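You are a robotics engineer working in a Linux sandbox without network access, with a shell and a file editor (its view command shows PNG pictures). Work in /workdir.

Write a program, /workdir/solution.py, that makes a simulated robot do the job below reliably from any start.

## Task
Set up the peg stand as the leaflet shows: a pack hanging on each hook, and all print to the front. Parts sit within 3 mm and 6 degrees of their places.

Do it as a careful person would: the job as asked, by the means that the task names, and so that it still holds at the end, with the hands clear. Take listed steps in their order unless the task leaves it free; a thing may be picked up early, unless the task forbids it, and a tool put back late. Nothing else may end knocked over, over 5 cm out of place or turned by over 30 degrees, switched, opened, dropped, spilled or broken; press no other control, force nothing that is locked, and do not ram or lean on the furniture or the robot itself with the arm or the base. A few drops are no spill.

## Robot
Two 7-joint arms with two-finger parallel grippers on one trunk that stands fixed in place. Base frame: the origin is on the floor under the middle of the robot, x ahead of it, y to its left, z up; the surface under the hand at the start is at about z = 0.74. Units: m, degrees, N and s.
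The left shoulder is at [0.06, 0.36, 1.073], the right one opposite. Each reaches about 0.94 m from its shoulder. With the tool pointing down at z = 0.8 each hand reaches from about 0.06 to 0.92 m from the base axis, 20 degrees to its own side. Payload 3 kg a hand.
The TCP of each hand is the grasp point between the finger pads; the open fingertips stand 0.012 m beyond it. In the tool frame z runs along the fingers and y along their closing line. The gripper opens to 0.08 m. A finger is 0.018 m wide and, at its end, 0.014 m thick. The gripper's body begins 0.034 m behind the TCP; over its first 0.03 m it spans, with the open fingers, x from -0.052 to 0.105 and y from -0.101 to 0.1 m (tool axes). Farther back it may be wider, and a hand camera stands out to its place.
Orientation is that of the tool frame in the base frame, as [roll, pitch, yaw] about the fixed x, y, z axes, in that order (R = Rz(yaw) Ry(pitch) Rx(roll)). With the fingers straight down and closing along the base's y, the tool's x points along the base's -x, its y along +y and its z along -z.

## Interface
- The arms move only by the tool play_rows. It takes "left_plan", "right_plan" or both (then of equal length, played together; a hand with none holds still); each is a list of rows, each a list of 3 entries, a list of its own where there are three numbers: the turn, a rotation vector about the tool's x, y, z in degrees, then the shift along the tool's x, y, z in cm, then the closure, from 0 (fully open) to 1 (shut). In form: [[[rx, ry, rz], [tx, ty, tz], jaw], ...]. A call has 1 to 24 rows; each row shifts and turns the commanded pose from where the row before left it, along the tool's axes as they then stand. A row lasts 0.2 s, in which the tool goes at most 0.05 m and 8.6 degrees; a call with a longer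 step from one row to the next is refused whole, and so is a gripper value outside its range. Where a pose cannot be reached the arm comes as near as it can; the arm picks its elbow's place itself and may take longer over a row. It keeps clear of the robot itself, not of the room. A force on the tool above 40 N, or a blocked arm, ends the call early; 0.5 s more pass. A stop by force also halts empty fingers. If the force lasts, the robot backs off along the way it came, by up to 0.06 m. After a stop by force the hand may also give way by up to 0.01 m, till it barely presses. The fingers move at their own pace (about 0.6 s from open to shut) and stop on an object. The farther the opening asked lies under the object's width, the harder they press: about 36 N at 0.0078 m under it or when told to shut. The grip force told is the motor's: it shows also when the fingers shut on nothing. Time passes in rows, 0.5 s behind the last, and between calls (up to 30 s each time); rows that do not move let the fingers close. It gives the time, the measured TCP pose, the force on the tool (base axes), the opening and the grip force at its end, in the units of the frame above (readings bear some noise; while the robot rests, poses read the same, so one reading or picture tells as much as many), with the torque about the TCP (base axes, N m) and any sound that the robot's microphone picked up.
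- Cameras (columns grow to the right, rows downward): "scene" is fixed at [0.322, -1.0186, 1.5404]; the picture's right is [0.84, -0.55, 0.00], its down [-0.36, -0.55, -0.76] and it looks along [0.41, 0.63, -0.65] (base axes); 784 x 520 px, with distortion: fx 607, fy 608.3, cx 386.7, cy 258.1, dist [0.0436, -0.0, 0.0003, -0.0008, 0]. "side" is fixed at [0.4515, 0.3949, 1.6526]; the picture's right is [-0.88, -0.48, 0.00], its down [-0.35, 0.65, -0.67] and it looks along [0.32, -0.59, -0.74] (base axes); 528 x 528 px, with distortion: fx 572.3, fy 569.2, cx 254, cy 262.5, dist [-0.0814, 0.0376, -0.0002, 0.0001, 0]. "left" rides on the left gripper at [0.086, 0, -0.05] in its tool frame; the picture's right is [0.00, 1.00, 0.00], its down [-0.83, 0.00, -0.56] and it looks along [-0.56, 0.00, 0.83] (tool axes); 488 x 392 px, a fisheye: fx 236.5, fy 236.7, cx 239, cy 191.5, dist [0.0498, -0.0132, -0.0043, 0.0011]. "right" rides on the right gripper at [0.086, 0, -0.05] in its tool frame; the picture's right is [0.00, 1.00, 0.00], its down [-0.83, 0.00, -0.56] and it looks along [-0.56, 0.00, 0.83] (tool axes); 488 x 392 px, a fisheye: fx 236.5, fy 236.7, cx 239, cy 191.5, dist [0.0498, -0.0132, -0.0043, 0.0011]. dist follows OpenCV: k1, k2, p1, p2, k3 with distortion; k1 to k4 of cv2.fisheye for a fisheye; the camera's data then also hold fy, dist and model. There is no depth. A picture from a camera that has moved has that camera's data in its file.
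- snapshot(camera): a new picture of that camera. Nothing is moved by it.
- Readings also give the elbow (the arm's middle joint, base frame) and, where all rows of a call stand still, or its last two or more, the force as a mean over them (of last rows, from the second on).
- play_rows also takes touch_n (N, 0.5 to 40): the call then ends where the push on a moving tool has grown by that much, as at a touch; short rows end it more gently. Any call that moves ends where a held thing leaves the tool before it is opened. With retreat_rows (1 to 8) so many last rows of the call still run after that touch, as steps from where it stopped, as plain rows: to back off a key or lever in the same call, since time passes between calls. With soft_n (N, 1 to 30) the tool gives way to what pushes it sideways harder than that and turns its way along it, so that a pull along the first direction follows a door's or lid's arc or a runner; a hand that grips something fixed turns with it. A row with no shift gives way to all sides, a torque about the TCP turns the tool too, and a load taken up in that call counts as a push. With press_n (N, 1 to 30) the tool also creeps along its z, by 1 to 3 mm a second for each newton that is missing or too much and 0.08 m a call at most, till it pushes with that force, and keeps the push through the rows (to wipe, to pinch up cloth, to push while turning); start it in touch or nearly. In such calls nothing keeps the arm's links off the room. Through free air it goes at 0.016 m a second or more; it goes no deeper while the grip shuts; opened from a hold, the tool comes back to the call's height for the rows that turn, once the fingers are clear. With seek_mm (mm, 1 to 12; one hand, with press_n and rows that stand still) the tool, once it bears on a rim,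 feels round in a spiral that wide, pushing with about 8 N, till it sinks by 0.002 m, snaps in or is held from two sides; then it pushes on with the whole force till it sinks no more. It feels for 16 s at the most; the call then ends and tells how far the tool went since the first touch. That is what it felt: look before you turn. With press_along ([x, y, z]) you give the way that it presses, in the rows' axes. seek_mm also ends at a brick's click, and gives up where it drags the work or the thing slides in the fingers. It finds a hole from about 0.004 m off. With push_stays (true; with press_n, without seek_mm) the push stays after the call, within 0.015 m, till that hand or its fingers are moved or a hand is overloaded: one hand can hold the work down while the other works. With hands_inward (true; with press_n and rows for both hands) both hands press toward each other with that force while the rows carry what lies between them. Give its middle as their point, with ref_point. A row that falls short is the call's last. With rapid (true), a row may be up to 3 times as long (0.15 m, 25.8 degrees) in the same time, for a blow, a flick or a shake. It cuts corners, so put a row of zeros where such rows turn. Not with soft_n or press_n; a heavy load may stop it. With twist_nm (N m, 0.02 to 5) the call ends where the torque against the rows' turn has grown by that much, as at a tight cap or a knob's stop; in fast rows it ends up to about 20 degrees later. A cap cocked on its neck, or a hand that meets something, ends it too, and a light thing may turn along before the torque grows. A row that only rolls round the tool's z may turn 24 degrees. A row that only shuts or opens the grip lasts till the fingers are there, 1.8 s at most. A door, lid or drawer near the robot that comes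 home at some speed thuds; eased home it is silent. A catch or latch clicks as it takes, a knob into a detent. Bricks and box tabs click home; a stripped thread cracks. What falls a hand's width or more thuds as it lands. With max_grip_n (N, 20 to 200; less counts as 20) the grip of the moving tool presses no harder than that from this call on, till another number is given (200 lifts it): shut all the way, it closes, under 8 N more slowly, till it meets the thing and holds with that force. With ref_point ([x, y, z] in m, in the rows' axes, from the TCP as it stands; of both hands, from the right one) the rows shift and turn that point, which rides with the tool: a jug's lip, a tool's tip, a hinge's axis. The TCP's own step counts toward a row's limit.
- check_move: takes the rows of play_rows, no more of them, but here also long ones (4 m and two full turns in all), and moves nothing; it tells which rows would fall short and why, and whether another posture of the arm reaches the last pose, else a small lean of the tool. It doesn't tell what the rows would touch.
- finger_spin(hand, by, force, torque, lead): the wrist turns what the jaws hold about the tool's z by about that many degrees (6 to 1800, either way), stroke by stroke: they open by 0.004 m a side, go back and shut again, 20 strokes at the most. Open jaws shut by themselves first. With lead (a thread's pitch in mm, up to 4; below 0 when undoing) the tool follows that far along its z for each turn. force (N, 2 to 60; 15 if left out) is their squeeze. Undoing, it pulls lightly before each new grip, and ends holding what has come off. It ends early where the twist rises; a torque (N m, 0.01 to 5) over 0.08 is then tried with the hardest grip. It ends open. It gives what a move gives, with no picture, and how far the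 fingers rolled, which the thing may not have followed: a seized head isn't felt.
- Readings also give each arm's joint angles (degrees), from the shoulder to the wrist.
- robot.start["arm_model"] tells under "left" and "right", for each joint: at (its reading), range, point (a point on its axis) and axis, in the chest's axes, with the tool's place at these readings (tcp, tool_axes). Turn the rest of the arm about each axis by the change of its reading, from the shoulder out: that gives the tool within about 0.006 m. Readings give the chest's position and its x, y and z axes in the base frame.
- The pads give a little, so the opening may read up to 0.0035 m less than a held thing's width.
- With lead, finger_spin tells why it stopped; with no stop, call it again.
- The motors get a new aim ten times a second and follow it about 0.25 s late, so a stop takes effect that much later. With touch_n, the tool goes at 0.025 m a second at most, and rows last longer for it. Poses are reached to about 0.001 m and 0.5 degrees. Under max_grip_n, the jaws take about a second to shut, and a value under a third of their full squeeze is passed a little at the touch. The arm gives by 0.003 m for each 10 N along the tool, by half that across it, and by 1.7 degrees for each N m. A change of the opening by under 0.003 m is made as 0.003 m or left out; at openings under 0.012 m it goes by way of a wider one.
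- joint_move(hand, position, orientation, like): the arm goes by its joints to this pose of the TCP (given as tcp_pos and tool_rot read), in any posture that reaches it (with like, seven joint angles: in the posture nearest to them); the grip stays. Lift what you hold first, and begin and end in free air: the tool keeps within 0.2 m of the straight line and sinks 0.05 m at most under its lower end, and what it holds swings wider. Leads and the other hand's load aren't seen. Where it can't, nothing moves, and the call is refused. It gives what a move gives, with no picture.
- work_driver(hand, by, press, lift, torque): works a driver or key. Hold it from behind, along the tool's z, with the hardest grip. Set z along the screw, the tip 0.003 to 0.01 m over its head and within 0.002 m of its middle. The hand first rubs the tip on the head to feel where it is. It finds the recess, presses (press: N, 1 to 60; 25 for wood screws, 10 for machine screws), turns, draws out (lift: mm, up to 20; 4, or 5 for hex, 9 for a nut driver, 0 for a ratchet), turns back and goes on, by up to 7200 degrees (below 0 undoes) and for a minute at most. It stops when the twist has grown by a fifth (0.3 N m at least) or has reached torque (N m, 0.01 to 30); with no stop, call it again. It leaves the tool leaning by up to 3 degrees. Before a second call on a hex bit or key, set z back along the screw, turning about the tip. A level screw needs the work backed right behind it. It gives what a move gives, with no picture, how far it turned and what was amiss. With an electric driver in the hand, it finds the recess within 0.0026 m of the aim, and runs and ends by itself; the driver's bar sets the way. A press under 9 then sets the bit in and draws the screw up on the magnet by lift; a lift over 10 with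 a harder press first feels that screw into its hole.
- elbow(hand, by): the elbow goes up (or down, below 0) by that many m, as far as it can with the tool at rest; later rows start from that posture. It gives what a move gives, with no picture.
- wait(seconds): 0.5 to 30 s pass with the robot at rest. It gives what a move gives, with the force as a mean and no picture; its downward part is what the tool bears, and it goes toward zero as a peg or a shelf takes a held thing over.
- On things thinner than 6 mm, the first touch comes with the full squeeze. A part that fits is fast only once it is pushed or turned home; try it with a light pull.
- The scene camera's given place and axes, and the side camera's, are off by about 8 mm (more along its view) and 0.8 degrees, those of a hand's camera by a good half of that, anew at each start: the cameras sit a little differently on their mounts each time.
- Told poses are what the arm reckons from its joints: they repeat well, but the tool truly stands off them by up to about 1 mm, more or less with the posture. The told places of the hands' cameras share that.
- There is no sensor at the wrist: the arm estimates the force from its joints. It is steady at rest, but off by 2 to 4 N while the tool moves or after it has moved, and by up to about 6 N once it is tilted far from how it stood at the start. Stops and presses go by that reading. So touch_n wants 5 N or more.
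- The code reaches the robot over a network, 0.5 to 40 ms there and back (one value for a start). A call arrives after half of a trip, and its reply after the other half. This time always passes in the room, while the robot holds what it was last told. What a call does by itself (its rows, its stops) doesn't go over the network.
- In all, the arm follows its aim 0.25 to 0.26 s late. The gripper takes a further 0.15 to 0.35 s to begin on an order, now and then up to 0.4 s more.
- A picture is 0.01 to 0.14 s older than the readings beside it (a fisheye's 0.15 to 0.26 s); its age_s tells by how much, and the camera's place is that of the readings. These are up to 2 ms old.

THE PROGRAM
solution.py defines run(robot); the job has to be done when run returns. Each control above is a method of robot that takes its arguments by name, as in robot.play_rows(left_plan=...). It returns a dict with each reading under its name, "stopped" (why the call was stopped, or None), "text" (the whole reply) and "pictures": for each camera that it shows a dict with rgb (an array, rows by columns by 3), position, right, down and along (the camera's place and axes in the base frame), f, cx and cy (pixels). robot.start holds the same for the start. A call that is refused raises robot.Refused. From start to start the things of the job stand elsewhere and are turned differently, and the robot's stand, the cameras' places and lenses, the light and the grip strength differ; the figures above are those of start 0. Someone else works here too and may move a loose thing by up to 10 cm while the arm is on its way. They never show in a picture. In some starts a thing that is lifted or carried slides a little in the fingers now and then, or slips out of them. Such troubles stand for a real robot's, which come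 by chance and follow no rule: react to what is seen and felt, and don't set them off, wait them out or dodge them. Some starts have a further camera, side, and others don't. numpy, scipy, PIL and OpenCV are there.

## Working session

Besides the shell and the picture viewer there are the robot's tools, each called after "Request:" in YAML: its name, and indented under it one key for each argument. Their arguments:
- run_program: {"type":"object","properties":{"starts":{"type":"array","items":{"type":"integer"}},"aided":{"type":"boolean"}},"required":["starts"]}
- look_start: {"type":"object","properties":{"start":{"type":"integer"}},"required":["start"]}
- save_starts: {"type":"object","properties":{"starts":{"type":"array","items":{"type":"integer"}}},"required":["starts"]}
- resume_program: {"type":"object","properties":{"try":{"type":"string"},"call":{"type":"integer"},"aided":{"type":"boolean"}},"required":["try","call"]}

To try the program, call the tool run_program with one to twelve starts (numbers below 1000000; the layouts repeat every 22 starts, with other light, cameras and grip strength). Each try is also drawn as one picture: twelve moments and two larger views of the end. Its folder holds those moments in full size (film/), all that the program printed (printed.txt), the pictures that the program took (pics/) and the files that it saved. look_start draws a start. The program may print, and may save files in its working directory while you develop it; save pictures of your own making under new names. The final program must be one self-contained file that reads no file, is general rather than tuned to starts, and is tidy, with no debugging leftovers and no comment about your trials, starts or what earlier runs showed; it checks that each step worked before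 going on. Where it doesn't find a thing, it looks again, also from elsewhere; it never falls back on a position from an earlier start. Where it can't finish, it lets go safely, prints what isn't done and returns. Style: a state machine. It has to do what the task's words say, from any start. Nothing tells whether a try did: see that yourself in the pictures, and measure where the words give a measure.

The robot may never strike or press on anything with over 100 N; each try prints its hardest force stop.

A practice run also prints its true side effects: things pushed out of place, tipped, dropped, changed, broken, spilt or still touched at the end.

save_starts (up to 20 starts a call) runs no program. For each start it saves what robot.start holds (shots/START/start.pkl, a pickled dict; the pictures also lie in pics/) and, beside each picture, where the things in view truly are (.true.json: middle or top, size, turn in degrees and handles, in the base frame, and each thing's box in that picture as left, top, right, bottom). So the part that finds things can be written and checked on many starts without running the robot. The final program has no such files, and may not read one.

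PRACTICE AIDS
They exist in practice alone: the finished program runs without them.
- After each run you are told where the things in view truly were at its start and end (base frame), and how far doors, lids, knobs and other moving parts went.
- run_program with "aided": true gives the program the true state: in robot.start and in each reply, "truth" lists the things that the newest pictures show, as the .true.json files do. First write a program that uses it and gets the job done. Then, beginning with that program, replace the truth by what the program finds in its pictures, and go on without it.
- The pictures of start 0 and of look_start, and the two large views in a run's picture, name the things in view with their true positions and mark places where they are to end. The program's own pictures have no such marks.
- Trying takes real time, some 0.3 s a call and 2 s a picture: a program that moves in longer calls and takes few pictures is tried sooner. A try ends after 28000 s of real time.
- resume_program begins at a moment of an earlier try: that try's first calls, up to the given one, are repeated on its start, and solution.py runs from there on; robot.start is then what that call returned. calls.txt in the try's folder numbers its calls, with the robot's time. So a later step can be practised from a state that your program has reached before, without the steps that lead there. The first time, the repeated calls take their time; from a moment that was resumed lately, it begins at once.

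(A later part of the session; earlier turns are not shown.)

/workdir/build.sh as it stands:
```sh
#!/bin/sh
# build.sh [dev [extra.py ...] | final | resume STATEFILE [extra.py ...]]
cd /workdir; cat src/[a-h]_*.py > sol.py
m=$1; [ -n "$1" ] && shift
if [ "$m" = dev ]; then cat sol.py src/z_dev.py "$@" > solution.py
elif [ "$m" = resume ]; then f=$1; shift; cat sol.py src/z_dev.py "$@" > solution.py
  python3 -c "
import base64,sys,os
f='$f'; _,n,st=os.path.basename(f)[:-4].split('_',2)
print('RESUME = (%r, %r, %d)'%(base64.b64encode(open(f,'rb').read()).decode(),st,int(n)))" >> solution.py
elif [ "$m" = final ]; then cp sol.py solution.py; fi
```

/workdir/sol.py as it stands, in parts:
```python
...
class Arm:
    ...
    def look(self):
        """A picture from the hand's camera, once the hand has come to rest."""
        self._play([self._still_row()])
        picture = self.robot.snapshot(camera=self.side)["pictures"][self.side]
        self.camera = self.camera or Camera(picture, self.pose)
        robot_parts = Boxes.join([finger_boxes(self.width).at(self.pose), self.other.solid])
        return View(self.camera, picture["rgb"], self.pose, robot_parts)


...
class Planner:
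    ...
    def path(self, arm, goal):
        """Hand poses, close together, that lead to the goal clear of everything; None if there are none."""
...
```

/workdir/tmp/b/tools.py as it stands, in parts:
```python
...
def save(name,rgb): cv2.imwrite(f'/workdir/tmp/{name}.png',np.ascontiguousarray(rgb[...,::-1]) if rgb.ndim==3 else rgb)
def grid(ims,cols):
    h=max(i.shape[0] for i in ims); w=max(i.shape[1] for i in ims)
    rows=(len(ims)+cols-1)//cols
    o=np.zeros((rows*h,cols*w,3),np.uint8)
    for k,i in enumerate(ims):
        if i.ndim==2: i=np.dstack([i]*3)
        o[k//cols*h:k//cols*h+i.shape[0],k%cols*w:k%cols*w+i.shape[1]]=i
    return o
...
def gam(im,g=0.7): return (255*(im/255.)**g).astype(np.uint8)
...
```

View /workdir/runs/027_start82/film.png

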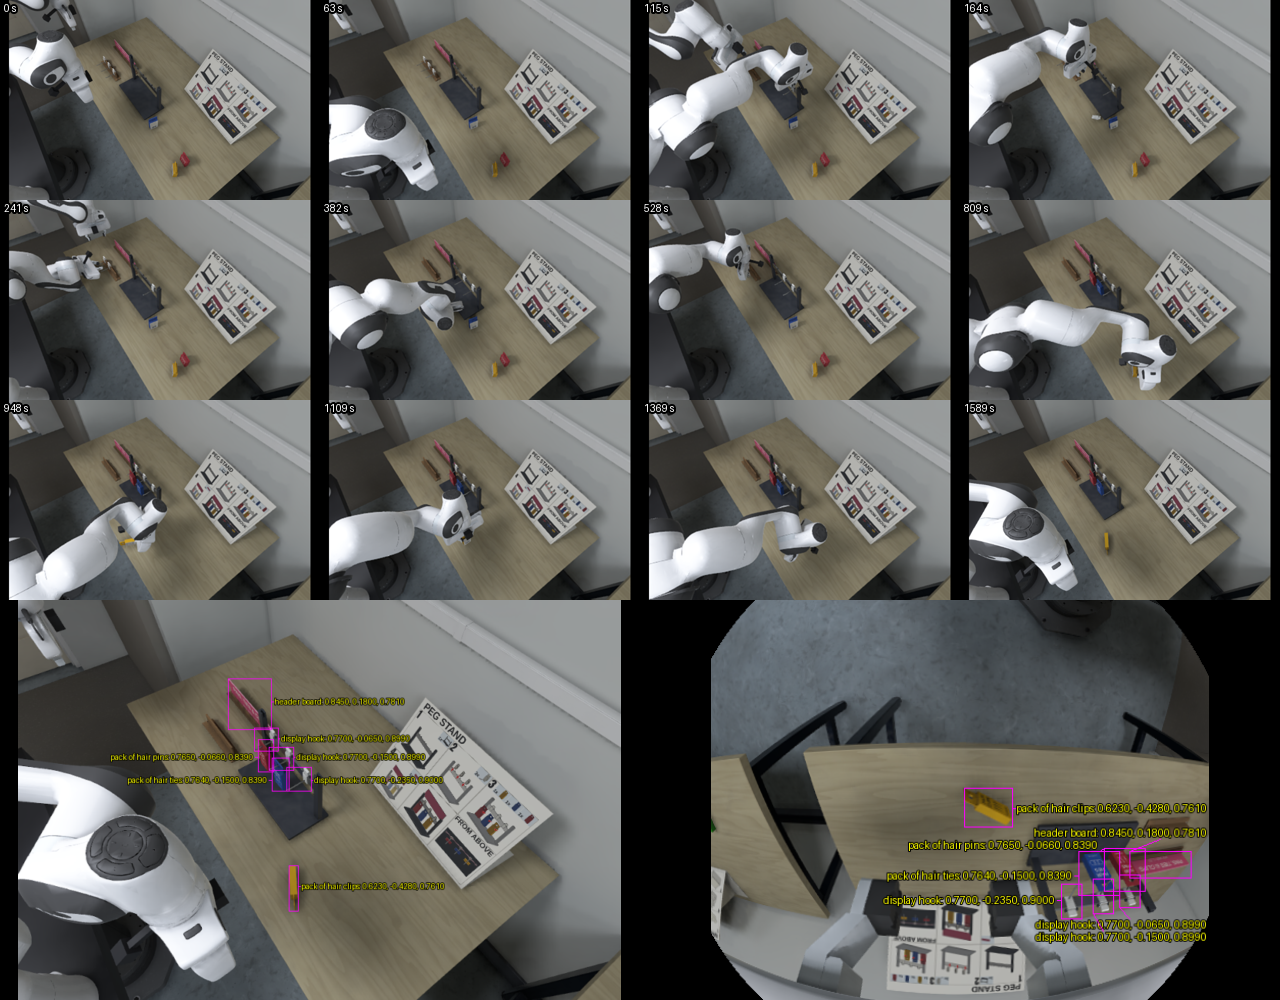

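View /workdir/runs/027_start92/film.png

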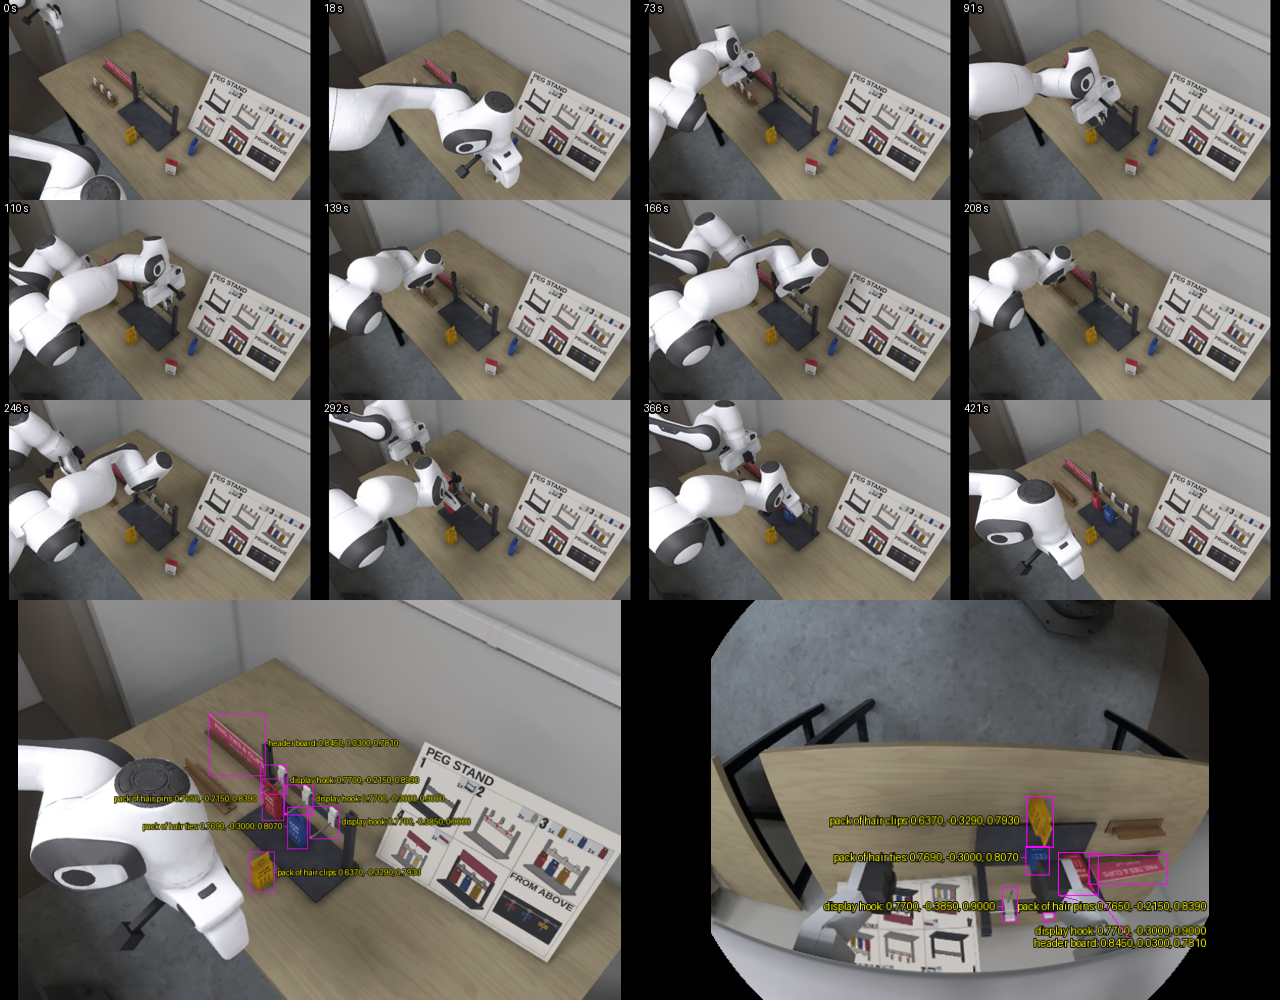

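```bash
cd /workdir && cat tools.py | head -70; ls runs/027_start92/pics | tail -n 44 | tr '\n' ' '; cat runs/027_start92/printed.txt
```

```text
import os; os.environ["OMP_NUM_THREADS"]=os.environ["OPENBLAS_NUM_THREADS"]="1"
import pickle, json, numpy as np, cv2, glob, os
def start(n): return pickle.load(open(f'/workdir/shots/{n}/start.pkl','rb'))
def truth(n):
    th={}
    out=[]
    for f in sorted(glob.glob(f'/workdir/shots/{n}/pics/*.true.json')):
        for t in json.load(open(f))['things']:
            k=(t['name'],tuple(t['centre']))
            if k not in th: th[k]=t
    return sorted(th.values(),key=lambda t:(t['name'],t['centre'][1]))
def save(name,rgb): cv2.imwrite(f'/workdir/tmp/{name}.png',np.ascontiguousarray(rgb[...,::-1]) if rgb.ndim==3 else rgb)
def grid(ims,cols):
    h=max(i.shape[0] for i in ims); w=max(i.shape[1] for i in ims)
    rows=(len(ims)+cols-1)//cols
    o=np.zeros((rows*h,cols*w,3),np.uint8)
    for k,i in enumerate(ims):
        if i.ndim==2: i=np.dstack([i]*3)
        o[k//cols*h:k//cols*h+i.shape[0],k%cols*w:k%cols*w+i.shape[1]]=i
    return o
import sys; sys.path.insert(0,'/workdir/src')
from x_base import Cam, rv, Rz, Ry, Rx, tool
def shot(run,name,st='*'): return pickle.load(open(sorted(glob.glob(f'/workdir/runs/{run:03d}_start{st}/'))[0]+name+'.pkl','rb'))
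def virt(c,target,span,size=600,up=(0,0,1)):
    """pinhole view from camera c towards target covering span metres at the target"""
    d=np.array(target)-c.p; D=np.linalg.norm(d); z=d/D
    x=np.cross(z,up); x/=np.linalg.norm(x); y=np.cross(z,x)
    f=size*D/span
    v=Cam(dict(position=c.p,right=x,down=y,along=z,f=f,cx=size/2-.5,cy=size/2-.5))
    uu,vv=np.meshgrid(np.arange(size),np.arange(size))
    m=c.proj(c.p+v.ray(np.dstack([uu,vv]))).astype(np.float32)
    v.rgb=cv2.remap(c.rgb,m[...,0],m[...,1],cv2.INTER_CUBIC)
    return v
def gam(im,g=0.7): return (255*(im/255.)**g).astype(np.uint8)
def draw_boxes(im,v,B,col=(0,255,0)):
    import itertools
    for T,h in zip(*B):
        for a in range(3):
            for u,w in itertools.product((-1,1),repeat=2):
                p=np.zeros((8,3)); p[:,a]=np.linspace(-1,1,8); p[:,(a+1)%3]=u; p[:,(a+2)%3]=w
                P=(p*h)@T[:3,:3].T+T[:3,3]
                if not v.fish and ((P-v.p)@v.R[:,2]).min()<0.01: continue
                cv2.polylines(im,[(np.clip(v.proj(P),-3000,3000)*16).astype(np.int32)],False,col,1,cv2.LINE_AA,4)
    return im
PACKCOL={'pack of hair pins':'red','pack of hair ties':'blue','pack of hair clips':'yellow'}
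def true_things(tr):
    import sol as S
    out=[]
    for t in tr:
        n=t['name']; T=S.moved(S.about(S.Z,t['yaw']+90),np.array(t['centre']))
        if n=='peg stand frame': out.append(('frame',S.FRAME,T@S.shift(40,0,-108)))
        elif n=='display hook': out.append(('hook',S.HOOK,T@S.shift(30,0,5)))
        elif n=='header board': out+= [('header',S.HEADER,T@S.shift(0,0,-35))]
        elif n=='leaflet': out.append(('leaflet',S.LEAFLET,T@S.shift(-96.5,0,-133)))
        elif n in PACKCOL: out.append((PACKCOL[n],S.PACKS[PACKCOL[n]],T@S.shift(0,0,-53)))
    return out
def all_truth(run,st,names):
    th={}
    for v in names:
        for t in shot(run,v,st)['truth']: th[(t['name'],tuple(t['centre']))]=t
    return list(th.values())
def mkview(s,cam):
    import sol as S
    return S.View(cam,s['pic']['rgb'],S.pose(s['R'],s['p']),S.finger_boxes(s['w']).at(S.pose(s['R'],s['p'])))
def vcam(view):
    c=view.camera; F=view.frame
    return Cam(dict(rgb=view.image.clip(0,255).astype(np.uint8),position=F[:3,3],right=F[:3,0],down=F[:3,1],along=F[:3,2],f=c.focal[0],fy=c.focal[1],cx=c.centre[0],cy=c.centre[1],dist=c.bend,model='fisheye'))
def show(view,things,target=None,span=.2,size=400,g=.7):
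    c=vcam(view); v=c if target is None else virt(c,target,span,size); im=gam(v.rgb,g).copy()
    for t in things:
223_left.json 223_left.png 227_right.json 227_right.png 229_left.json 229_left.png 236_right.json 236_right.png 238_left.json 238_left.png 243_right.json 243_right.png 248_right.json 248_right.png 252_right.json 252_right.png 261_right.json 261_right.png 263_left.json 263_left.png 265_right.json 265_right.png 267_left.json 267_left.png 271_right.json 271_right.png 274_left.json 274_left.png 280_right.json 280_right.png 282_left.json 282_left.png 286_right.json 286_right.png 290_right.json 290_right.png 293_right.json 293_right.png 296_right.json 296_right.png 300_right.json 300_right.png 303_right.json 303_right.png PLAN: there is no way to put the blue pack in its place
PLAN: there is no way to put the blue pack in its place
Not in place: blue pack, yellow pack, header
```

```bash
cd /workdir && python3 - <<'EOF'
from tools import *
d='runs/027_start92/pics/'
names='261_right 265_right 271_right 280_right 263_left 267_left 274_left 282_left'.split()
ims=[]
for n in names:
    im=gam(cv2.imread(d+n+'.png')[...,::-1]).copy(); cv2.putText(im,n,(5,20),0,.6,(255,255,0),2); ims.append(im)
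save('a',grid(ims,4))
EOF
sed -n 70,120p tools.py
```

```text
    for t in things:
        if t.pose is not None: draw_boxes(im,v,t.solid)
    return im
def perr(T,U):
    import sol as S
    return np.r_[(T[:3,3]-U[:3,3])*1e3,np.degrees(S.turn_vector(T@S.inverse(U)))].round(1)
np.set_printoptions(precision=2,suppress=True,linewidth=200)
# ---- dev-build views
_cams={}
def rundir(run,st='*'): return sorted(glob.glob(f'/workdir/runs/{run:03d}_start{st}/'))[0]
def lv(run,n,st='*'):
    """(view, scene, record) of a saved view"""
    import sol as S, math
    d=pickle.load(open(rundir(run,st)+'v%03d.pkl'%n,'rb'))
    key=(run,st,d['side'])
    if key not in _cams:
        c=S.Camera.__new__(S.Camera); c.focal,c.centre,c.bend,c.told_mount,c.wood=d['focal'],d['centre'],d['bend'],d['told'],d['wood']
        c.size=d['rgb'].shape[1::-1]; c.rays=c._rays(); c.usable=(c.rays[...,2]>math.cos(60*S.DEG))&((c.rays@c.told_mount[2,:3])>0.26)
        c.mount_information=np.diag(np.array([4e-3,4e-3,7e-3]+[0.6*S.DEG]*3)**-2); _cams[key]=c
    c=_cams[key]; c.mount_error=d['mount_error']
    v=S.View(c,d['rgb'],d['hand'],S.Boxes(*d['parts'])); v.rgb=d['rgb']; v.n=n
    sc=S.Scene()
    for t,p in zip(sc.things,d['poses']): t.pose=p
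    if d['margins'] is not None:
        t=sc.table=S.Table.__new__(S.Table); t.margins=d['margins']/200.
        t.grid=np.stack(np.meshgrid([S.TABLE_Z],np.arange(0.2,1.4,t.CELL),np.arange(-1.2,0.8,t.CELL),indexing="ij"),-1)[...,[1,2,0]]
    return v,sc,d
def tshow(v,d,target,span=.09,size=450,g=1.0,lines=True):
    """close view with the true things (upright assumed) drawn"""
    c=vcam(v); c.rgb=v.rgb; w=virt(c,target,span,size,up=-c.R[:,1]); im=gam(w.rgb,g).copy()
    if lines:
        for n,s,T in true_things(d['truth']):
            if np.linalg.norm(T[:3,3]-target)<0.25 and n!='leaflet': draw_boxes(im,w,s.solid.at(T))
    return im
def dotview(v,thing,others,target,span,size=450,gain=1.3):
    import sol as S
    c=vcam(v); c.rgb=v.rgb; w=virt(c,target,span,size,up=-c.R[:,1]); im=(gam(w.rgb,.8)*gain).clip(0,255).astype(np.uint8)
    p,g,_,e,wt=S.edge_errors(v,thing,S.Boxes.join([t.solid for t in others]+[thing.solid,v.robot_parts]),2)
    for q,ee,ww in zip(w.proj(p),e,wt):
        cv2.circle(im,tuple((q*16).astype(int)),22,(0,255,0) if abs(ee)<.5 and ww>.5 else (255,0,0) if ww>.5 else (255,0,255),-1,cv2.LINE_AA,4)
    return im
def tthing(d,name,near=None):
    import sol as S
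    c=[(s,T) for nm,s,T in true_things(d['truth']) if nm==name]
    s,T=min(c,key=lambda q:np.linalg.norm(q[1][:3,3]-(d['hand'][:3,3] if near is None else near)))
    t=S.Thing(name,s); t.pose=T; return t

def lstate(run,st,calls=None,name='*'):
    """the Job saved by a dev run (latest at or before that call), with the present code"""
    import importlib, types
    m=sys.modules.get('devsol')
```

View /workdir/tmp/a.png

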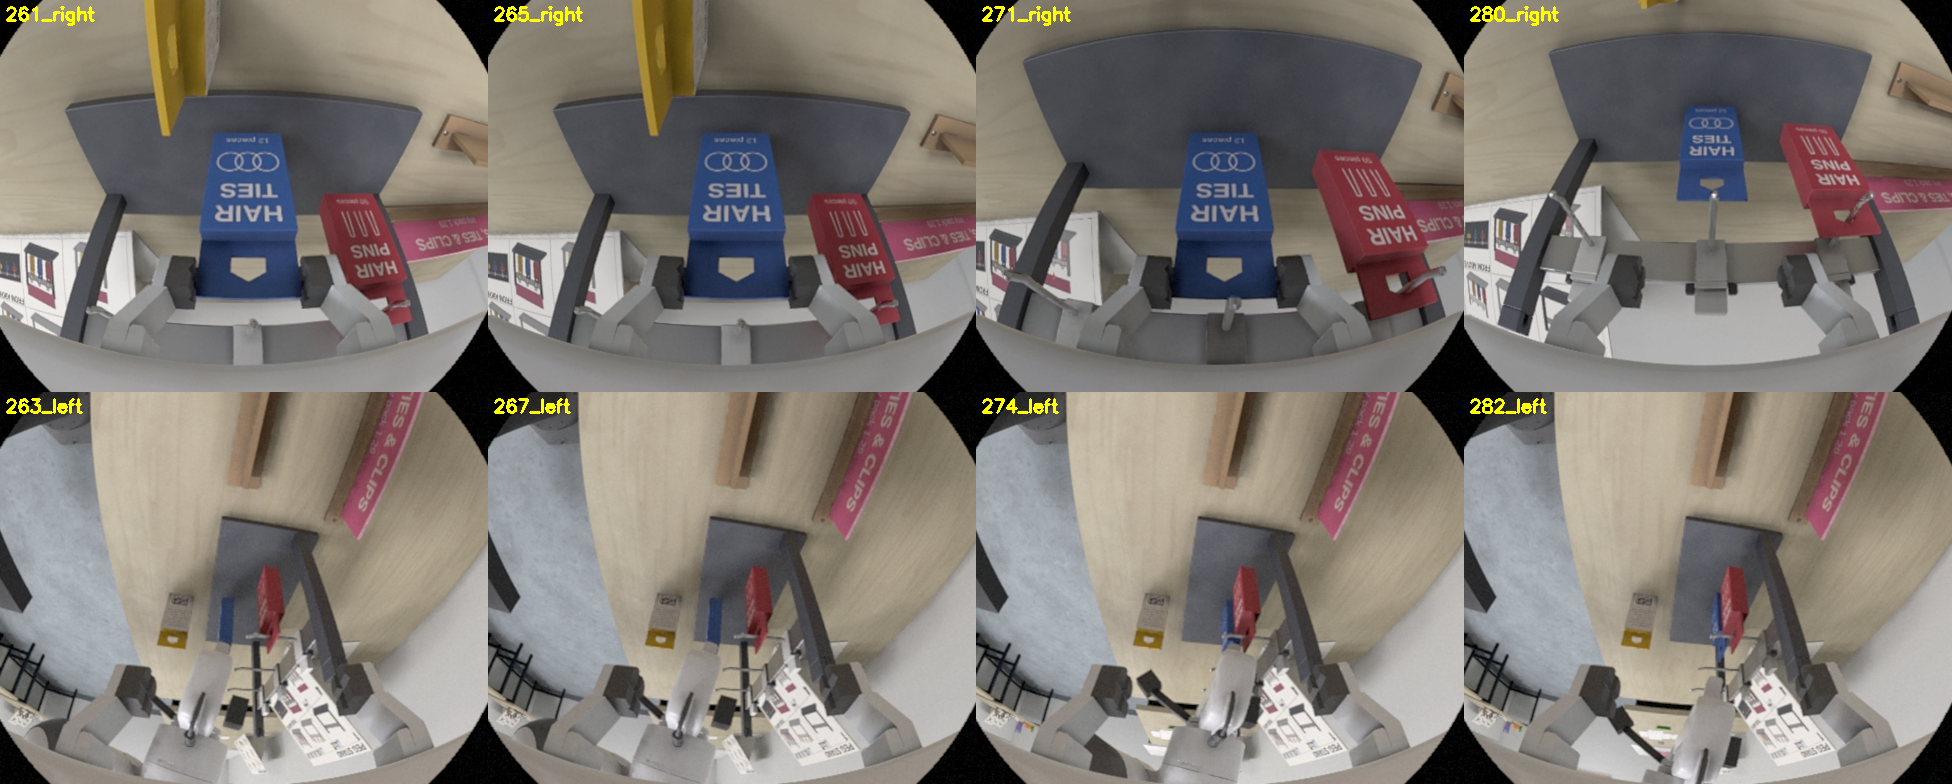

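```bash
cd /workdir && ./build.sh dev && python3 - <<'EOF'
from tools import *
d='runs/027_start92/pics/'
names='236_right 243_right 248_right 252_right 261_right 223_left 227_right 229_left'.split()
ims=[]
for n in names:
    im=gam(cv2.imread(d+n+'.png')[...,::-1]).copy(); cv2.putText(im,n,(5,20),0,.6,(255,255,0),2); ims.append(im)
save('a',grid(ims,4))
EOF
cat lg.sh ev.sh
```

```text
#!/bin/sh
# lg.sh RUN START [from-call [to-call]] : log lines, shortened
f=$(ls -d /workdir/runs/$(printf %03d $(expr $1 + 0))_start$2)/log.txt
awk -v a=${3:-0} -v b=${4:-99999} '{n=substr($2,2)+0; if ($2 !~ /^#/ || (n>=a && n<=b)) print}' $f | sed -E 's/^ *[0-9.]+ //; s/ +/ /g; s/\[ /[/g; s/ \]/]/g; s/-0\. /0 /g; s/\. / /g; s/\.\]/]/g; s/ cpu [0-9]+//' | cut -c1-${W:-170}
#!/bin/sh
# ev.sh RUN START a b : the main events only
W=${W:-190} /workdir/lg.sh "$@" | grep -E 'INJECT|TROUBLE|SHORT|find |route|shifting|LAY_|GIVE|joint_move|LOST|STOP |Error' | grep -v 'route [a-z-]* lean0 [a-z]* *$' | sed -E 's/ (from|cam)\[[^]]*\]//g; s/ lean0//g; s/origin/o/g; s/hand-over/HO/g; s/ right/ R/g; s/ left / L /g; s/\(([-0-9]+\.[0-9]{3})[0-9] ([-0-9]+\.[0-9]{3})[0-9] ([-0-9]+\.[0-9]{3})[0-9]\)/(\1 \2 \3)/g; s/; the commanded.*one//; s/stopped in row//'
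```

View /workdir/tmp/a.png

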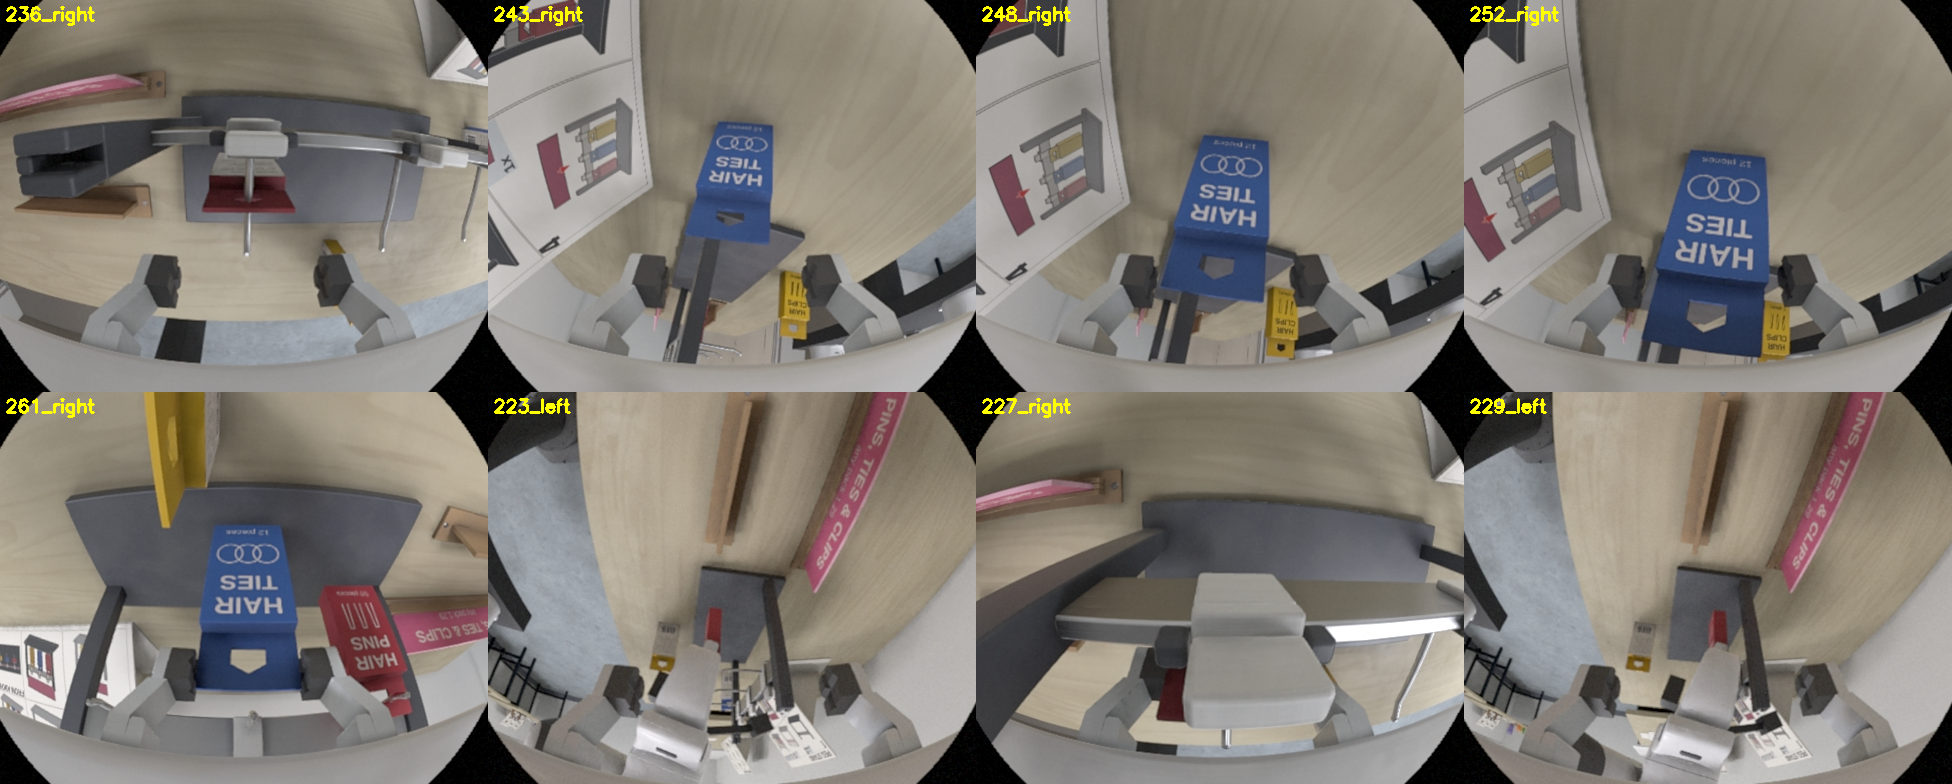

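Request:
run_program:
  starts: [92,82]
  aided: true

```text
start 92: the program ran to its end; ended at 738 s after 492 calls; force stops 0; side effects: none; picture: runs/028_start92/film.png
truly, at the start (base frame, m): display hook middle [0.68, 0.065, 0.785], turned -90.0 degrees; pack of hair pins middle [0.669, -0.555, 0.793], turned 117.0 degrees; display hook middle [0.68, 0.0, 0.785], turned -90.0 degrees; pack of hair ties middle [0.807, -0.551, 0.793], turned 17.0 degrees; display hook middle [0.68, -0.065, 0.785], turned -90.0 degrees; pack of hair clips middle [0.637, -0.329, 0.793], turned -2.0 degrees; header board middle [0.845, 0.03, 0.781], turned -90.0 degrees
truly, at the end (base frame, m): display hook middle [0.77, -0.214, 0.899], turned -90.0 degrees; pack of hair pins middle [0.765, -0.214, 0.839], turned -90.0 degrees; display hook middle [0.77, -0.3, 0.899], turned -90.0 degrees; pack of hair ties middle [0.765, -0.301, 0.839], turned -90.0 degrees; display hook middle [0.77, -0.385, 0.899], turned -90.0 degrees; pack of hair clips middle [0.765, -0.385, 0.839], turned -90.0 degrees; header board middle [0.8, -0.3, 0.975], turned -90.0 degrees
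PUT: the hook slipped out of the fingers
PUT: the blue pack slipped out of the fingers
LAY_ASIDE: the blue pack slipped out of the fingers
The stand is set up.

start 82: the program ran to its end; ended at 904 s after 547 calls; force stops 0; side effects: none; picture: runs/028_start82/film.png
truly, at the start (base frame, m): display hook middle [0.68, 0.215, 0.785], turned -90.0 degrees; pack of hair pins middle [0.726, -0.608, 0.793], turned -96.0 degrees; display hook middle [0.68, 0.15, 0.785], turned -90.0 degrees; pack of hair ties middle [0.711, -0.36, 0.793], turned 169.0 degrees; display hook middle [0.68, 0.085, 0.785], turned -90.0 degrees; pack of hair clips middle [0.657, -0.617, 0.793], turned 57.0 degrees; header board middle [0.845, 0.18, 0.781], turned -90.0 degrees; peg stand frame middle [0.76, -0.15, 0.848], turned -90.0 degrees
truly, at the end (base frame, m): display hook middle [0.77, -0.066, 0.899], turned -90.0 degrees; pack of hair pins middle [0.764, -0.066, 0.839], turned -90.0 degrees; display hook middle [0.77, -0.15, 0.899], turned -90.0 degrees; pack of hair ties middle [0.766, -0.15, 0.839], turned -90.0 degrees; display hook middle [0.77, -0.235, 0.899], turned -90.0 degrees; pack of hair clips middle [0.765, -0.235, 0.839], turned -90.0 degrees; header board middle [0.8, -0.15, 0.975], turned 90.0 degrees
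PUT: the red pack slipped out of the fingers
PUT: the header slipped out of the fingers
HAND_OVER: the left arm was stopped: stopped in row 18 (right hand): the held thing left the tool; the commanded pose is now the measured one
RECOVER: the header slipped out of the fingers
The stand is set up.
```

```bash
cd /workdir && grep -n "header" runs/028_start82/log.txt | head -3 | cut -c1-150; n=$(grep "PLAN ('header'" runs/028_start82/log.txt | head -1 | awk '{print substr($2,2)}'); ./lg.sh 28 82 $n | grep -v "^#[0-9]* move\|CHOOSE\|PLAN" | cut -c1-190 | tail -n 95
```

```text
202: 473.5 #332 PLAN ('header', None) cpu 72
204: 473.5 #332 PICK ('header', None) cpu 73
205: 491.4 #338    follow header [93] True [1.94] moved [-0.1 -1.7  0.4 -0.   0.2 -0. ] ERR [ 0.3 -1.2  0.1] yaw -0.0 tilt 0.1/0
#376 SEARCH ('header', None)
#385 find header [101, 102, 103] [2.11, 2.1, 2.1] (0.7538 -0.1394 0.7555)[-174.7 -89.8 178] ERR [-0.2 -0.4 -0.6] yaw 175.0 tilt 90.2/90
#385 route NONE
#385 dragging ('right', '(0.7144 -0.0955 0.7722)[180 -45 -30]', array([-112.6, 65 , 0]), np.float64(3.2315280542255445), 'y[17 46 37] from[71 39 59] cam[7 -4 -6]')
#385 DRAG ('header', None)
#388 follow header [104] True [2.12] moved [-1.1 0.5 0.1 0 0.2 0.1] ERR [-1.2 0 -0.4] yaw 60.0 tilt 90.0/90
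#392 wipe (0.6009 -0.0289 0.7590)[179.9 -45 -29.6] [3.1 2.7 10.4]
#394 LOST header (0.6412 -0.0744 0.7555)[-174.7 -89.8 178]
#394 SEARCH ('header', None)
#406 find header [105, 106, 107] [2.07, 2.07, 2.07] (0.5765 -0.0787 0.7428)[171.5 -89.8 9.1] ERR [-0.5 0.7 0.7] yaw 8.1 tilt 90.2/90
#406 route origin lean0 right z[11 105 35] from[100 0 0] cam[0 10 0] | hand-over (0.5850 0.1000 0.9400)[180 -90 0] left z[11 -105 35] from[100 0 0] cam[0 10 0] | hand-ove
#406 PICK ('header', None)
#410 follow header [108] True [2.02] moved [-0.7 0.3 -0.4 0.1 -0.2 -0] ERR [-1.2 1 0.4] yaw -92.2 tilt 90.0/90
#414 follow header [109, 108] True [1.99] moved [0.3 -0.3 0.2 -0.1 0.1 0] ERR [-1 0.7 0.5] yaw -25.6 tilt 90.1/90
#418 follow header [110, 109, 108] True [1.95] moved [0 -0.1 0.1 0 0 -0] ERR [-1 0.6 0.6] yaw -19.9 tilt 90.1/90
#420 jaws right 0 {'max_grip_n': 20} -> 0.0689 F [-1.5 2.1 0.7]
#421 route hand-over (0.5850 0.1000 0.9400)[180 -90 0] left z[11 -105 35] from[100 0 0] cam[0 -10 0] | hand-over (0.6000 0.0247 1.0153)[0 -45 90] right x[0 25 64] from[0 
#421 HAND_OVER ('header', None)
#423 STOP left stopped in row 18 (right hand): the held thing left the tool; the commanded pose is now the measured one F [-1.5, -0.3, 1.2] ['heard: thud']
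#423 TROUBLE the left arm was stopped: stopped in row 18 (right hand): the held thing left the tool; the commanded pose is now the measured one
#423 RECOVER ('header', None)
#426 LOST header (0.5849 0.1003 0.9400)[-90 -89.9 -89.9]
#426 TROUBLE the header slipped out of the fingers
#426 RECOVER ('header', None)
#426 SEARCH ('header', None)
#436 find header [111, 112, 113] [2.05, 2.05, 2.05] (0.5837 0.0998 0.7431)[-11.2 -89.9 -168.8] ERR [-1.3 -0.2 1.2] yaw -168.8 tilt 89.9/90
#436 route origin lean0 right z[11 105 35] from[100 0 0] cam[0 10 0] | hand-over (0.5753 0.0000 1.0153)[0 -45 180] left z[11 -105 35] from[100 0 0] cam[0 10 0] | hand-ove
#436 PICK ('header', None)
#442 follow header [114] True [2.01] moved [0.2 1.2 -1 0 0.2 -0] ERR [-1.2 1 0.1] yaw -30.3 tilt 90.1/90
#446 follow header [115, 114] True [1.98] moved [0.1 -0.2 0.3 -0.1 0.1 -0] ERR [-1 0.8 0.3] yaw 3.1 tilt 90.2/90
#450 follow header [116, 115, 114] True [1.96] moved [0.1 0 0 0 0 -0] ERR [-0.9 0.8 0.3] yaw 0.8 tilt 90.2/90
#452 jaws right 0 {'max_grip_n': 20} -> 0.0689 F [0.2 2 0.6]
#453 route hand-over (0.5753 0.0000 1.0153)[0 -45 180] left z[11 -105 35] from[100 0 0] cam[0 10 0] | hand-over (0.6200 0.1247 0.9153)[0 -45 90] right x[0 25 64] from[0 -
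#453 HAND_OVER ('header', None)
#460 follow header [117, 118] True [2.13] moved [-0.7 -0.4 0.8 0.2 0.4 -0.2] ERR [-0.8 1.1 0.8] yaw 179.9 tilt 45.7/135
#460 track header [117, 118] True moved [-0.6 -0.3 0.6 0.2 0.4 -0.2] ERR [-0.7 1.2 0.6] yaw 179.9 tilt 45.7/135
#465 follow header [119, 117, 118] True [2.16] moved [-0.3 -0.3 -0.2 0 0 0] ERR [-2 0.9 0.4] yaw 179.9 tilt 45.7/135
#469 follow header [120, 119, 117, 118] True [2.19] moved [-0.1 -0.1 -0.2 0 0 0] ERR [-1.2 -0.2 0.2] yaw 179.9 tilt 45.7/135
#473 follow header [121, 120, 119, 117, 118] True [2.19] moved [0 0 -0.2 0 0 0] ERR [-1.2 -0.2 -0] yaw 180.0 tilt 45.6/135
#475 jaws left 0 {'max_grip_n': 20} -> 0.0689 F [-0.4 0.7 0.6]
#477 route hand-over (0.6200 0.1247 0.9153)[0 -45 90] right x[0 25 64] from[0 -37 93] cam[0 9 4] | posts lean0 right 
#477 HAND_OVER ('header', None)
#486 follow header [122, 123] True [2.07] moved [0.2 -0.3 -0.4 -0.3 0 -0.2] ERR [-0.5 1.2 0.3] yaw -179.9 tilt 44.7/135
#486 track header [122, 123] True moved [0.2 0 -0.4 -0.3 0 -0.2] ERR [-0.5 1.5 0.3] yaw -179.9 tilt 44.8/135
#490 follow header [124, 122, 123] True [2.1] moved [0 -0.5 -0.4 -0.4 0 0.1] ERR [-0.5 1.1 0.1] yaw -179.8 tilt 44.4/135
#494 follow header [125, 124, 122, 123] True [2.06] moved [0 -0.1 -0.1 -0.2 0 0.1] ERR [-0.4 1.1 0.1] yaw -179.7 tilt 44.2/135
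#498 follow header [126, 125, 124, 122, 123] True [2.09] moved [0 0.2 0.5 0.6 0 0] ERR [-0.4 1 0.3] yaw -179.7 tilt 44.8/135
#500 jaws right 0 {'max_grip_n': 200} -> 0.0039 F [-1.6 2 0.4]
#502 route posts lean0 right 
#502 PUT ('header', None)
#510 follow header [127, 128] True [1.83, 1.83] moved [-0.2 -0.4 0.7 -0.1 -0.1 -0.2] ERR [0.6 1.6 0.8] yaw 179.8 tilt 0.2/180
#510 track header [127, 128] True moved [0.1 -0.4 0.1 0 -0.1 -0.2] ERR [0.9 1.6 0.3] yaw 179.8 tilt 0.2/180
#514 follow header [129, 130] True [1.83, 1.84] moved [-0.3 -0.2 0.4 0 0 0] ERR [0.6 1.3 0.7] yaw 179.8 tilt 0.2/180
#514 measure header [129, 130] met 0.75 moved [-0.1 -0.3 0.2 0.1 0 -0] ERR [0.9 0.9 0.6] yaw 179.8 tilt 0.2/180
#514 measure frame [129, 130] met 0.73 moved [0.2 0.3 -0.3 -0.1 -0.1 0.1] ERR [0 0.2 -0.5] yaw -0.1 tilt 0.1/0
#514 track header [129, 130] True moved [-0.1 -0.6 0.3 0 0 0] ERR [0.9 0.9 0.6] yaw 179.8 tilt 0.2/180
#514 header in seat [-0.3 -1.3 39.7 0 0.1 -0.2]
#520 follow header [131, 132] True [1.85, 1.85] moved [-0.3 -0.2 0 0 0 -0] ERR [-0.2 1.1 0.8] yaw 179.8 tilt 0.2/180
#520 measure header [131, 132] met 0.72 moved [-0.1 -0.3 0.1 0.1 0.1 -0] ERR [0.1 0.7 0.9] yaw 179.8 tilt 0.2/180
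#520 measure frame [131, 132] met 0.71 moved [0 0.4 -0.1 0 0 0] ERR [-0.2 0.1 -0.3] yaw -0.1 tilt 0.1/0
#520 track header [131, 132] True moved [0 -0.5 0.1 0.1 0 0] ERR [0.1 0.7 0.9] yaw 179.8 tilt 0.2/180
#520 header in seat [0.1 -0.3 21.9 0 0.1 -0.1]
#523 feel right True left [0.1 0.2 11.9 -0.4 -0.4 0] F [-1.2 1 0.7]
#527 follow header [133, 134] True [1.85, 1.85] moved [-0.4 -2.1 0.7 -1.8 0.2 -0] ERR [-0.3 1 0.3] yaw 179.7 tilt 2.1/178
#527 measure header [133, 134] met 0.66 moved [0 -0.5 0.1 -0.1 0 0] ERR [0.1 0.6 0.3] yaw 179.8 tilt 2.1/178
#527 measure frame [133, 134] met 0.71 moved [-0.1 0.5 0.1 0 0 0] ERR [-0.4 0.2 -0.2] yaw -0.2 tilt 0.1/0
#527 track header [133, 134] True moved [0.2 -2.5 0.8 -1.8 -0.2 0] ERR [0.1 0.6 0.3] yaw 179.8 tilt 2.1/178
#527 header in seat [0.3 -2.7 11.2 -2.1 -0.1 0]
#533 follow header [135, 136] True [1.85, 1.85] moved [-0.3 -0.5 0.2 -0.3 0 0.1] ERR [-0.1 0.5 0.5] yaw 179.8 tilt 0.2/180
#533 measure header [135, 136] met 0.82 moved [0.3 -0.2 -0.1 0 -0.2 0] ERR [0.7 0.2 0.3] yaw 179.9 tilt 1.1/180
#533 measure frame [135, 136] met 0.73 moved [-0.2 0.2 0.3 0 0 0] ERR [-0.5 0 -0.1] yaw -0.2 tilt 0.1/0
#533 track header [135, 136] True moved [1.3 -0.9 0.1 -0.6 -1.2 0.2] ERR [0.7 0.2 0.3] yaw 179.9 tilt 1.1/180
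#533 header in seat [1.7 0.1 0.1 -0.3 -1.2 0.1]
#535 CHECK ('header', None)
#539 follow header [137, 138] True [1.41, 1.41] moved [0.6 -0.8 -1.1 0.3 -0.2 -0] ERR [1.2 -0.8 -0.8] yaw 179.9 tilt 1.2/180
#539 measure header [137, 138] met 0.78 moved [-0.3 0.4 1 0.1 0 -0] ERR [0.8 -0.4 0.2] yaw 179.9 tilt 1.2/180
#539 measure frame [137, 138] met 0.77 moved [0.5 0.2 -0.1 0 0 0.1] ERR [0 0 -0.3] yaw -0.1 tilt 0.1/0
#539 REVIEW ('header', None)
#546 follow hook [139, 140] True [0.98, 0.99] moved [-0.1 -0.2 -0.4 -1 -2 -1] ERR [0.2 1.1 0.1] yaw -0.6 tilt 1.7/1
#546 follow hook [139, 140] True [0.94, 0.9] moved [-0.3 0.8 -1.3 1.7 -1.8 3.2] ERR [0.2 -0.2 0.7] yaw 2.6 tilt 1.5/1
#546 follow hook [139, 140] True [0.88, 0.89] moved [-0.2 -0.1 -0.3 -0.4 -2.9 1.3] ERR [0.4 0.2 0.8] yaw 1.4 tilt 1.8/1
#546 follow red pack [139, 140] True [1.27, 1.26] moved [-1 -1.6 2 0.2 0.1 0.3] ERR [0.1 0.9 1.9] yaw 0.3 tilt 1.0/1
#546 follow blue pack [139, 140] True [1.5, 1.49] moved [0.6 0 1.7 -0.5 -0.7 0.5] ERR [0 0.8 1] yaw 0.2 tilt 1.1/1
#546 follow yellow pack [139, 140] True [1.59, 1.6] moved [0.5 0.6 -0.5 0.8 -0.1 1.1] ERR [0.5 0.9 -0.2] yaw 1.0 tilt 0.8/1
#546 follow header [139, 140] True [1.38, 1.38] moved [-1.5 0.9 0.3 0 0.2 0.2] ERR [-0.1 1.2 1.1] yaw -180.0 tilt 1.1/180
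#546 measure hook [139, 140] met 0.70 moved [0.2 -0.4 -0.2 -0.1 0 -0.3] ERR [0.4 0.9 -0.2] yaw -0.9 tilt 1.7/1
#546 measure hook [139, 140] met 0.62 moved [0.1 -0.3 -0.4 -0.4 -0.1 -0.5] ERR [0.3 -0.4 0.3] yaw 2.1 tilt 1.5/1
#546 measure hook [139, 140] met 0.58 moved [0.5 0.1 -0.5 -0.1 0 -0.3] ERR [0.9 0.4 0.2] yaw 1.1 tilt 1.9/1
#546 measure red pack [139, 140] met 0.53 moved [0 0 -0.2 -0.1 0 0] ERR [0.1 1 1.7] yaw 0.3 tilt 1.0/1
#546 measure blue pack [139, 140] met 0.56 moved [0.2 -0.3 -0.6 -0.1 0.1 -0.1] ERR [0.3 0.6 0.4] yaw 0.1 tilt 1.0/1
#546 measure yellow pack [139, 140] met 0.68 moved [0 -0.2 -0.1 0.1 0 -0] ERR [0.5 0.6 -0.3] yaw 1.0 tilt 0.9/1
#546 measure header [139, 140] met 0.77 moved [0.2 0.2 -0.2 0 0.1 -0] ERR [0.2 1.3 0.9] yaw -180.0 tilt 1.0/180
#546 measure frame [139, 140] met 0.80 moved [-0.1 0.1 0.1 0 0 0] ERR [0.5 0.9 0.4] yaw -0.2 tilt 0.0/0
#546 FINISH ('header', None)
#547 END [('red pack', array([-1.8, -0.1, 1.9, 0 , 0.2, 0.5])), ('blue pack', array([0.6, -0.3, 0.6, -0.1, 0.2, 0.3])), ('yellow pack', array([-0.1, 0.4, -0.1, 0.4, 0.4, 
```

View /workdir/runs/028_start82/film.png

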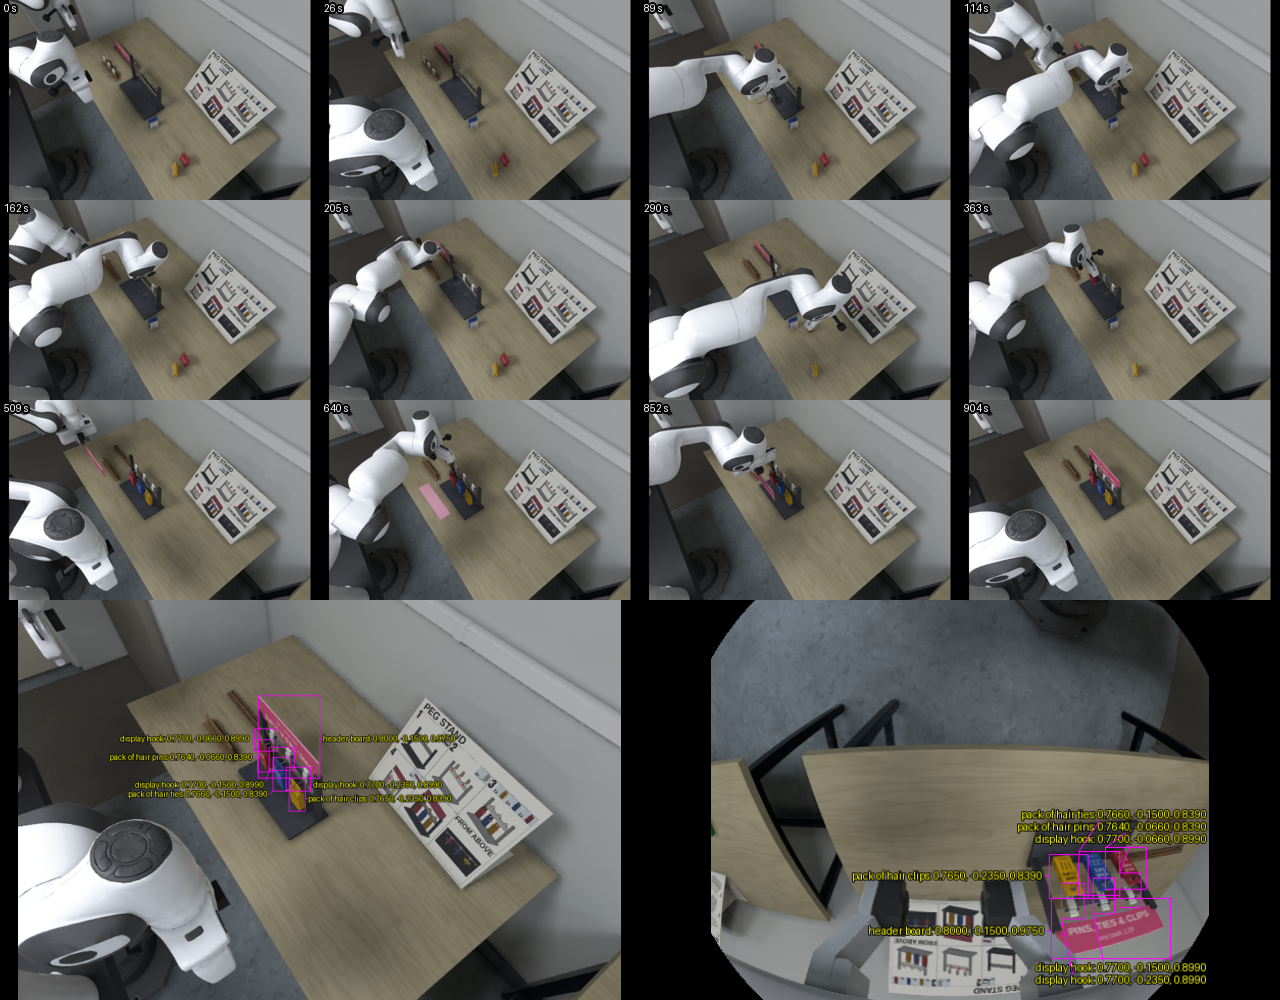

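```bash
cd /workdir && python3 - <<'EOF'
from tools import *
d='runs/027_start82/'
snaps=[l.split() for l in open(d+'calls.txt') if 'snapshot' in l]
fs=sorted(glob.glob(d+'pics/*.png'),key=lambda f:int(os.path.basename(f).split('_')[0]))
print(len(snaps),len(fs),fs[:6]); print(json.load(open(fs[-1][:-3]+'json')))
fs=fs[-len(snaps):]
sel=[(s,f) for s,f in zip(snaps,fs) if float(s[1])>790]
print(len(sel))
for part in range(3):
    ims=[]
    for s,f in sel[part*30:part*30+30]:
        im=cv2.resize(gam(cv2.imread(f)[...,::-1]),None,fx=.62,fy=.62,interpolation=cv2.INTER_AREA); cv2.putText(im,'#%s %s'%(s[0],os.path.basename(f)[:-4]),(5,18),0,.55,(0,255,0),2); ims.append(im)
    save('abc'[part],grid(ims,6))
EOF
```

```text
256 260 ['runs/027_start82/pics/000_scene.png', 'runs/027_start82/pics/000_left.png', 'runs/027_start82/pics/000_right.png', 'runs/027_start82/pics/000_side.png', 'runs/027_start82/pics/004_right.png', 'runs/027_start82/pics/008_right.png']
{'position': [0.5604, -0.5265, 0.8409], 'right': [-0.8592, 0.5107, -0.0292], 'down': [0.2374, 0.4486, 0.8616], 'along': [0.4531, 0.7334, -0.5067], 'f': 236.5, 'cx': 239.0, 'cy': 191.5, 'fy': 236.7, 'dist': [0.0498, -0.0132, -0.0043, 0.0011], 'model': 'fisheye', 'age_s': 0.197}
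113
```

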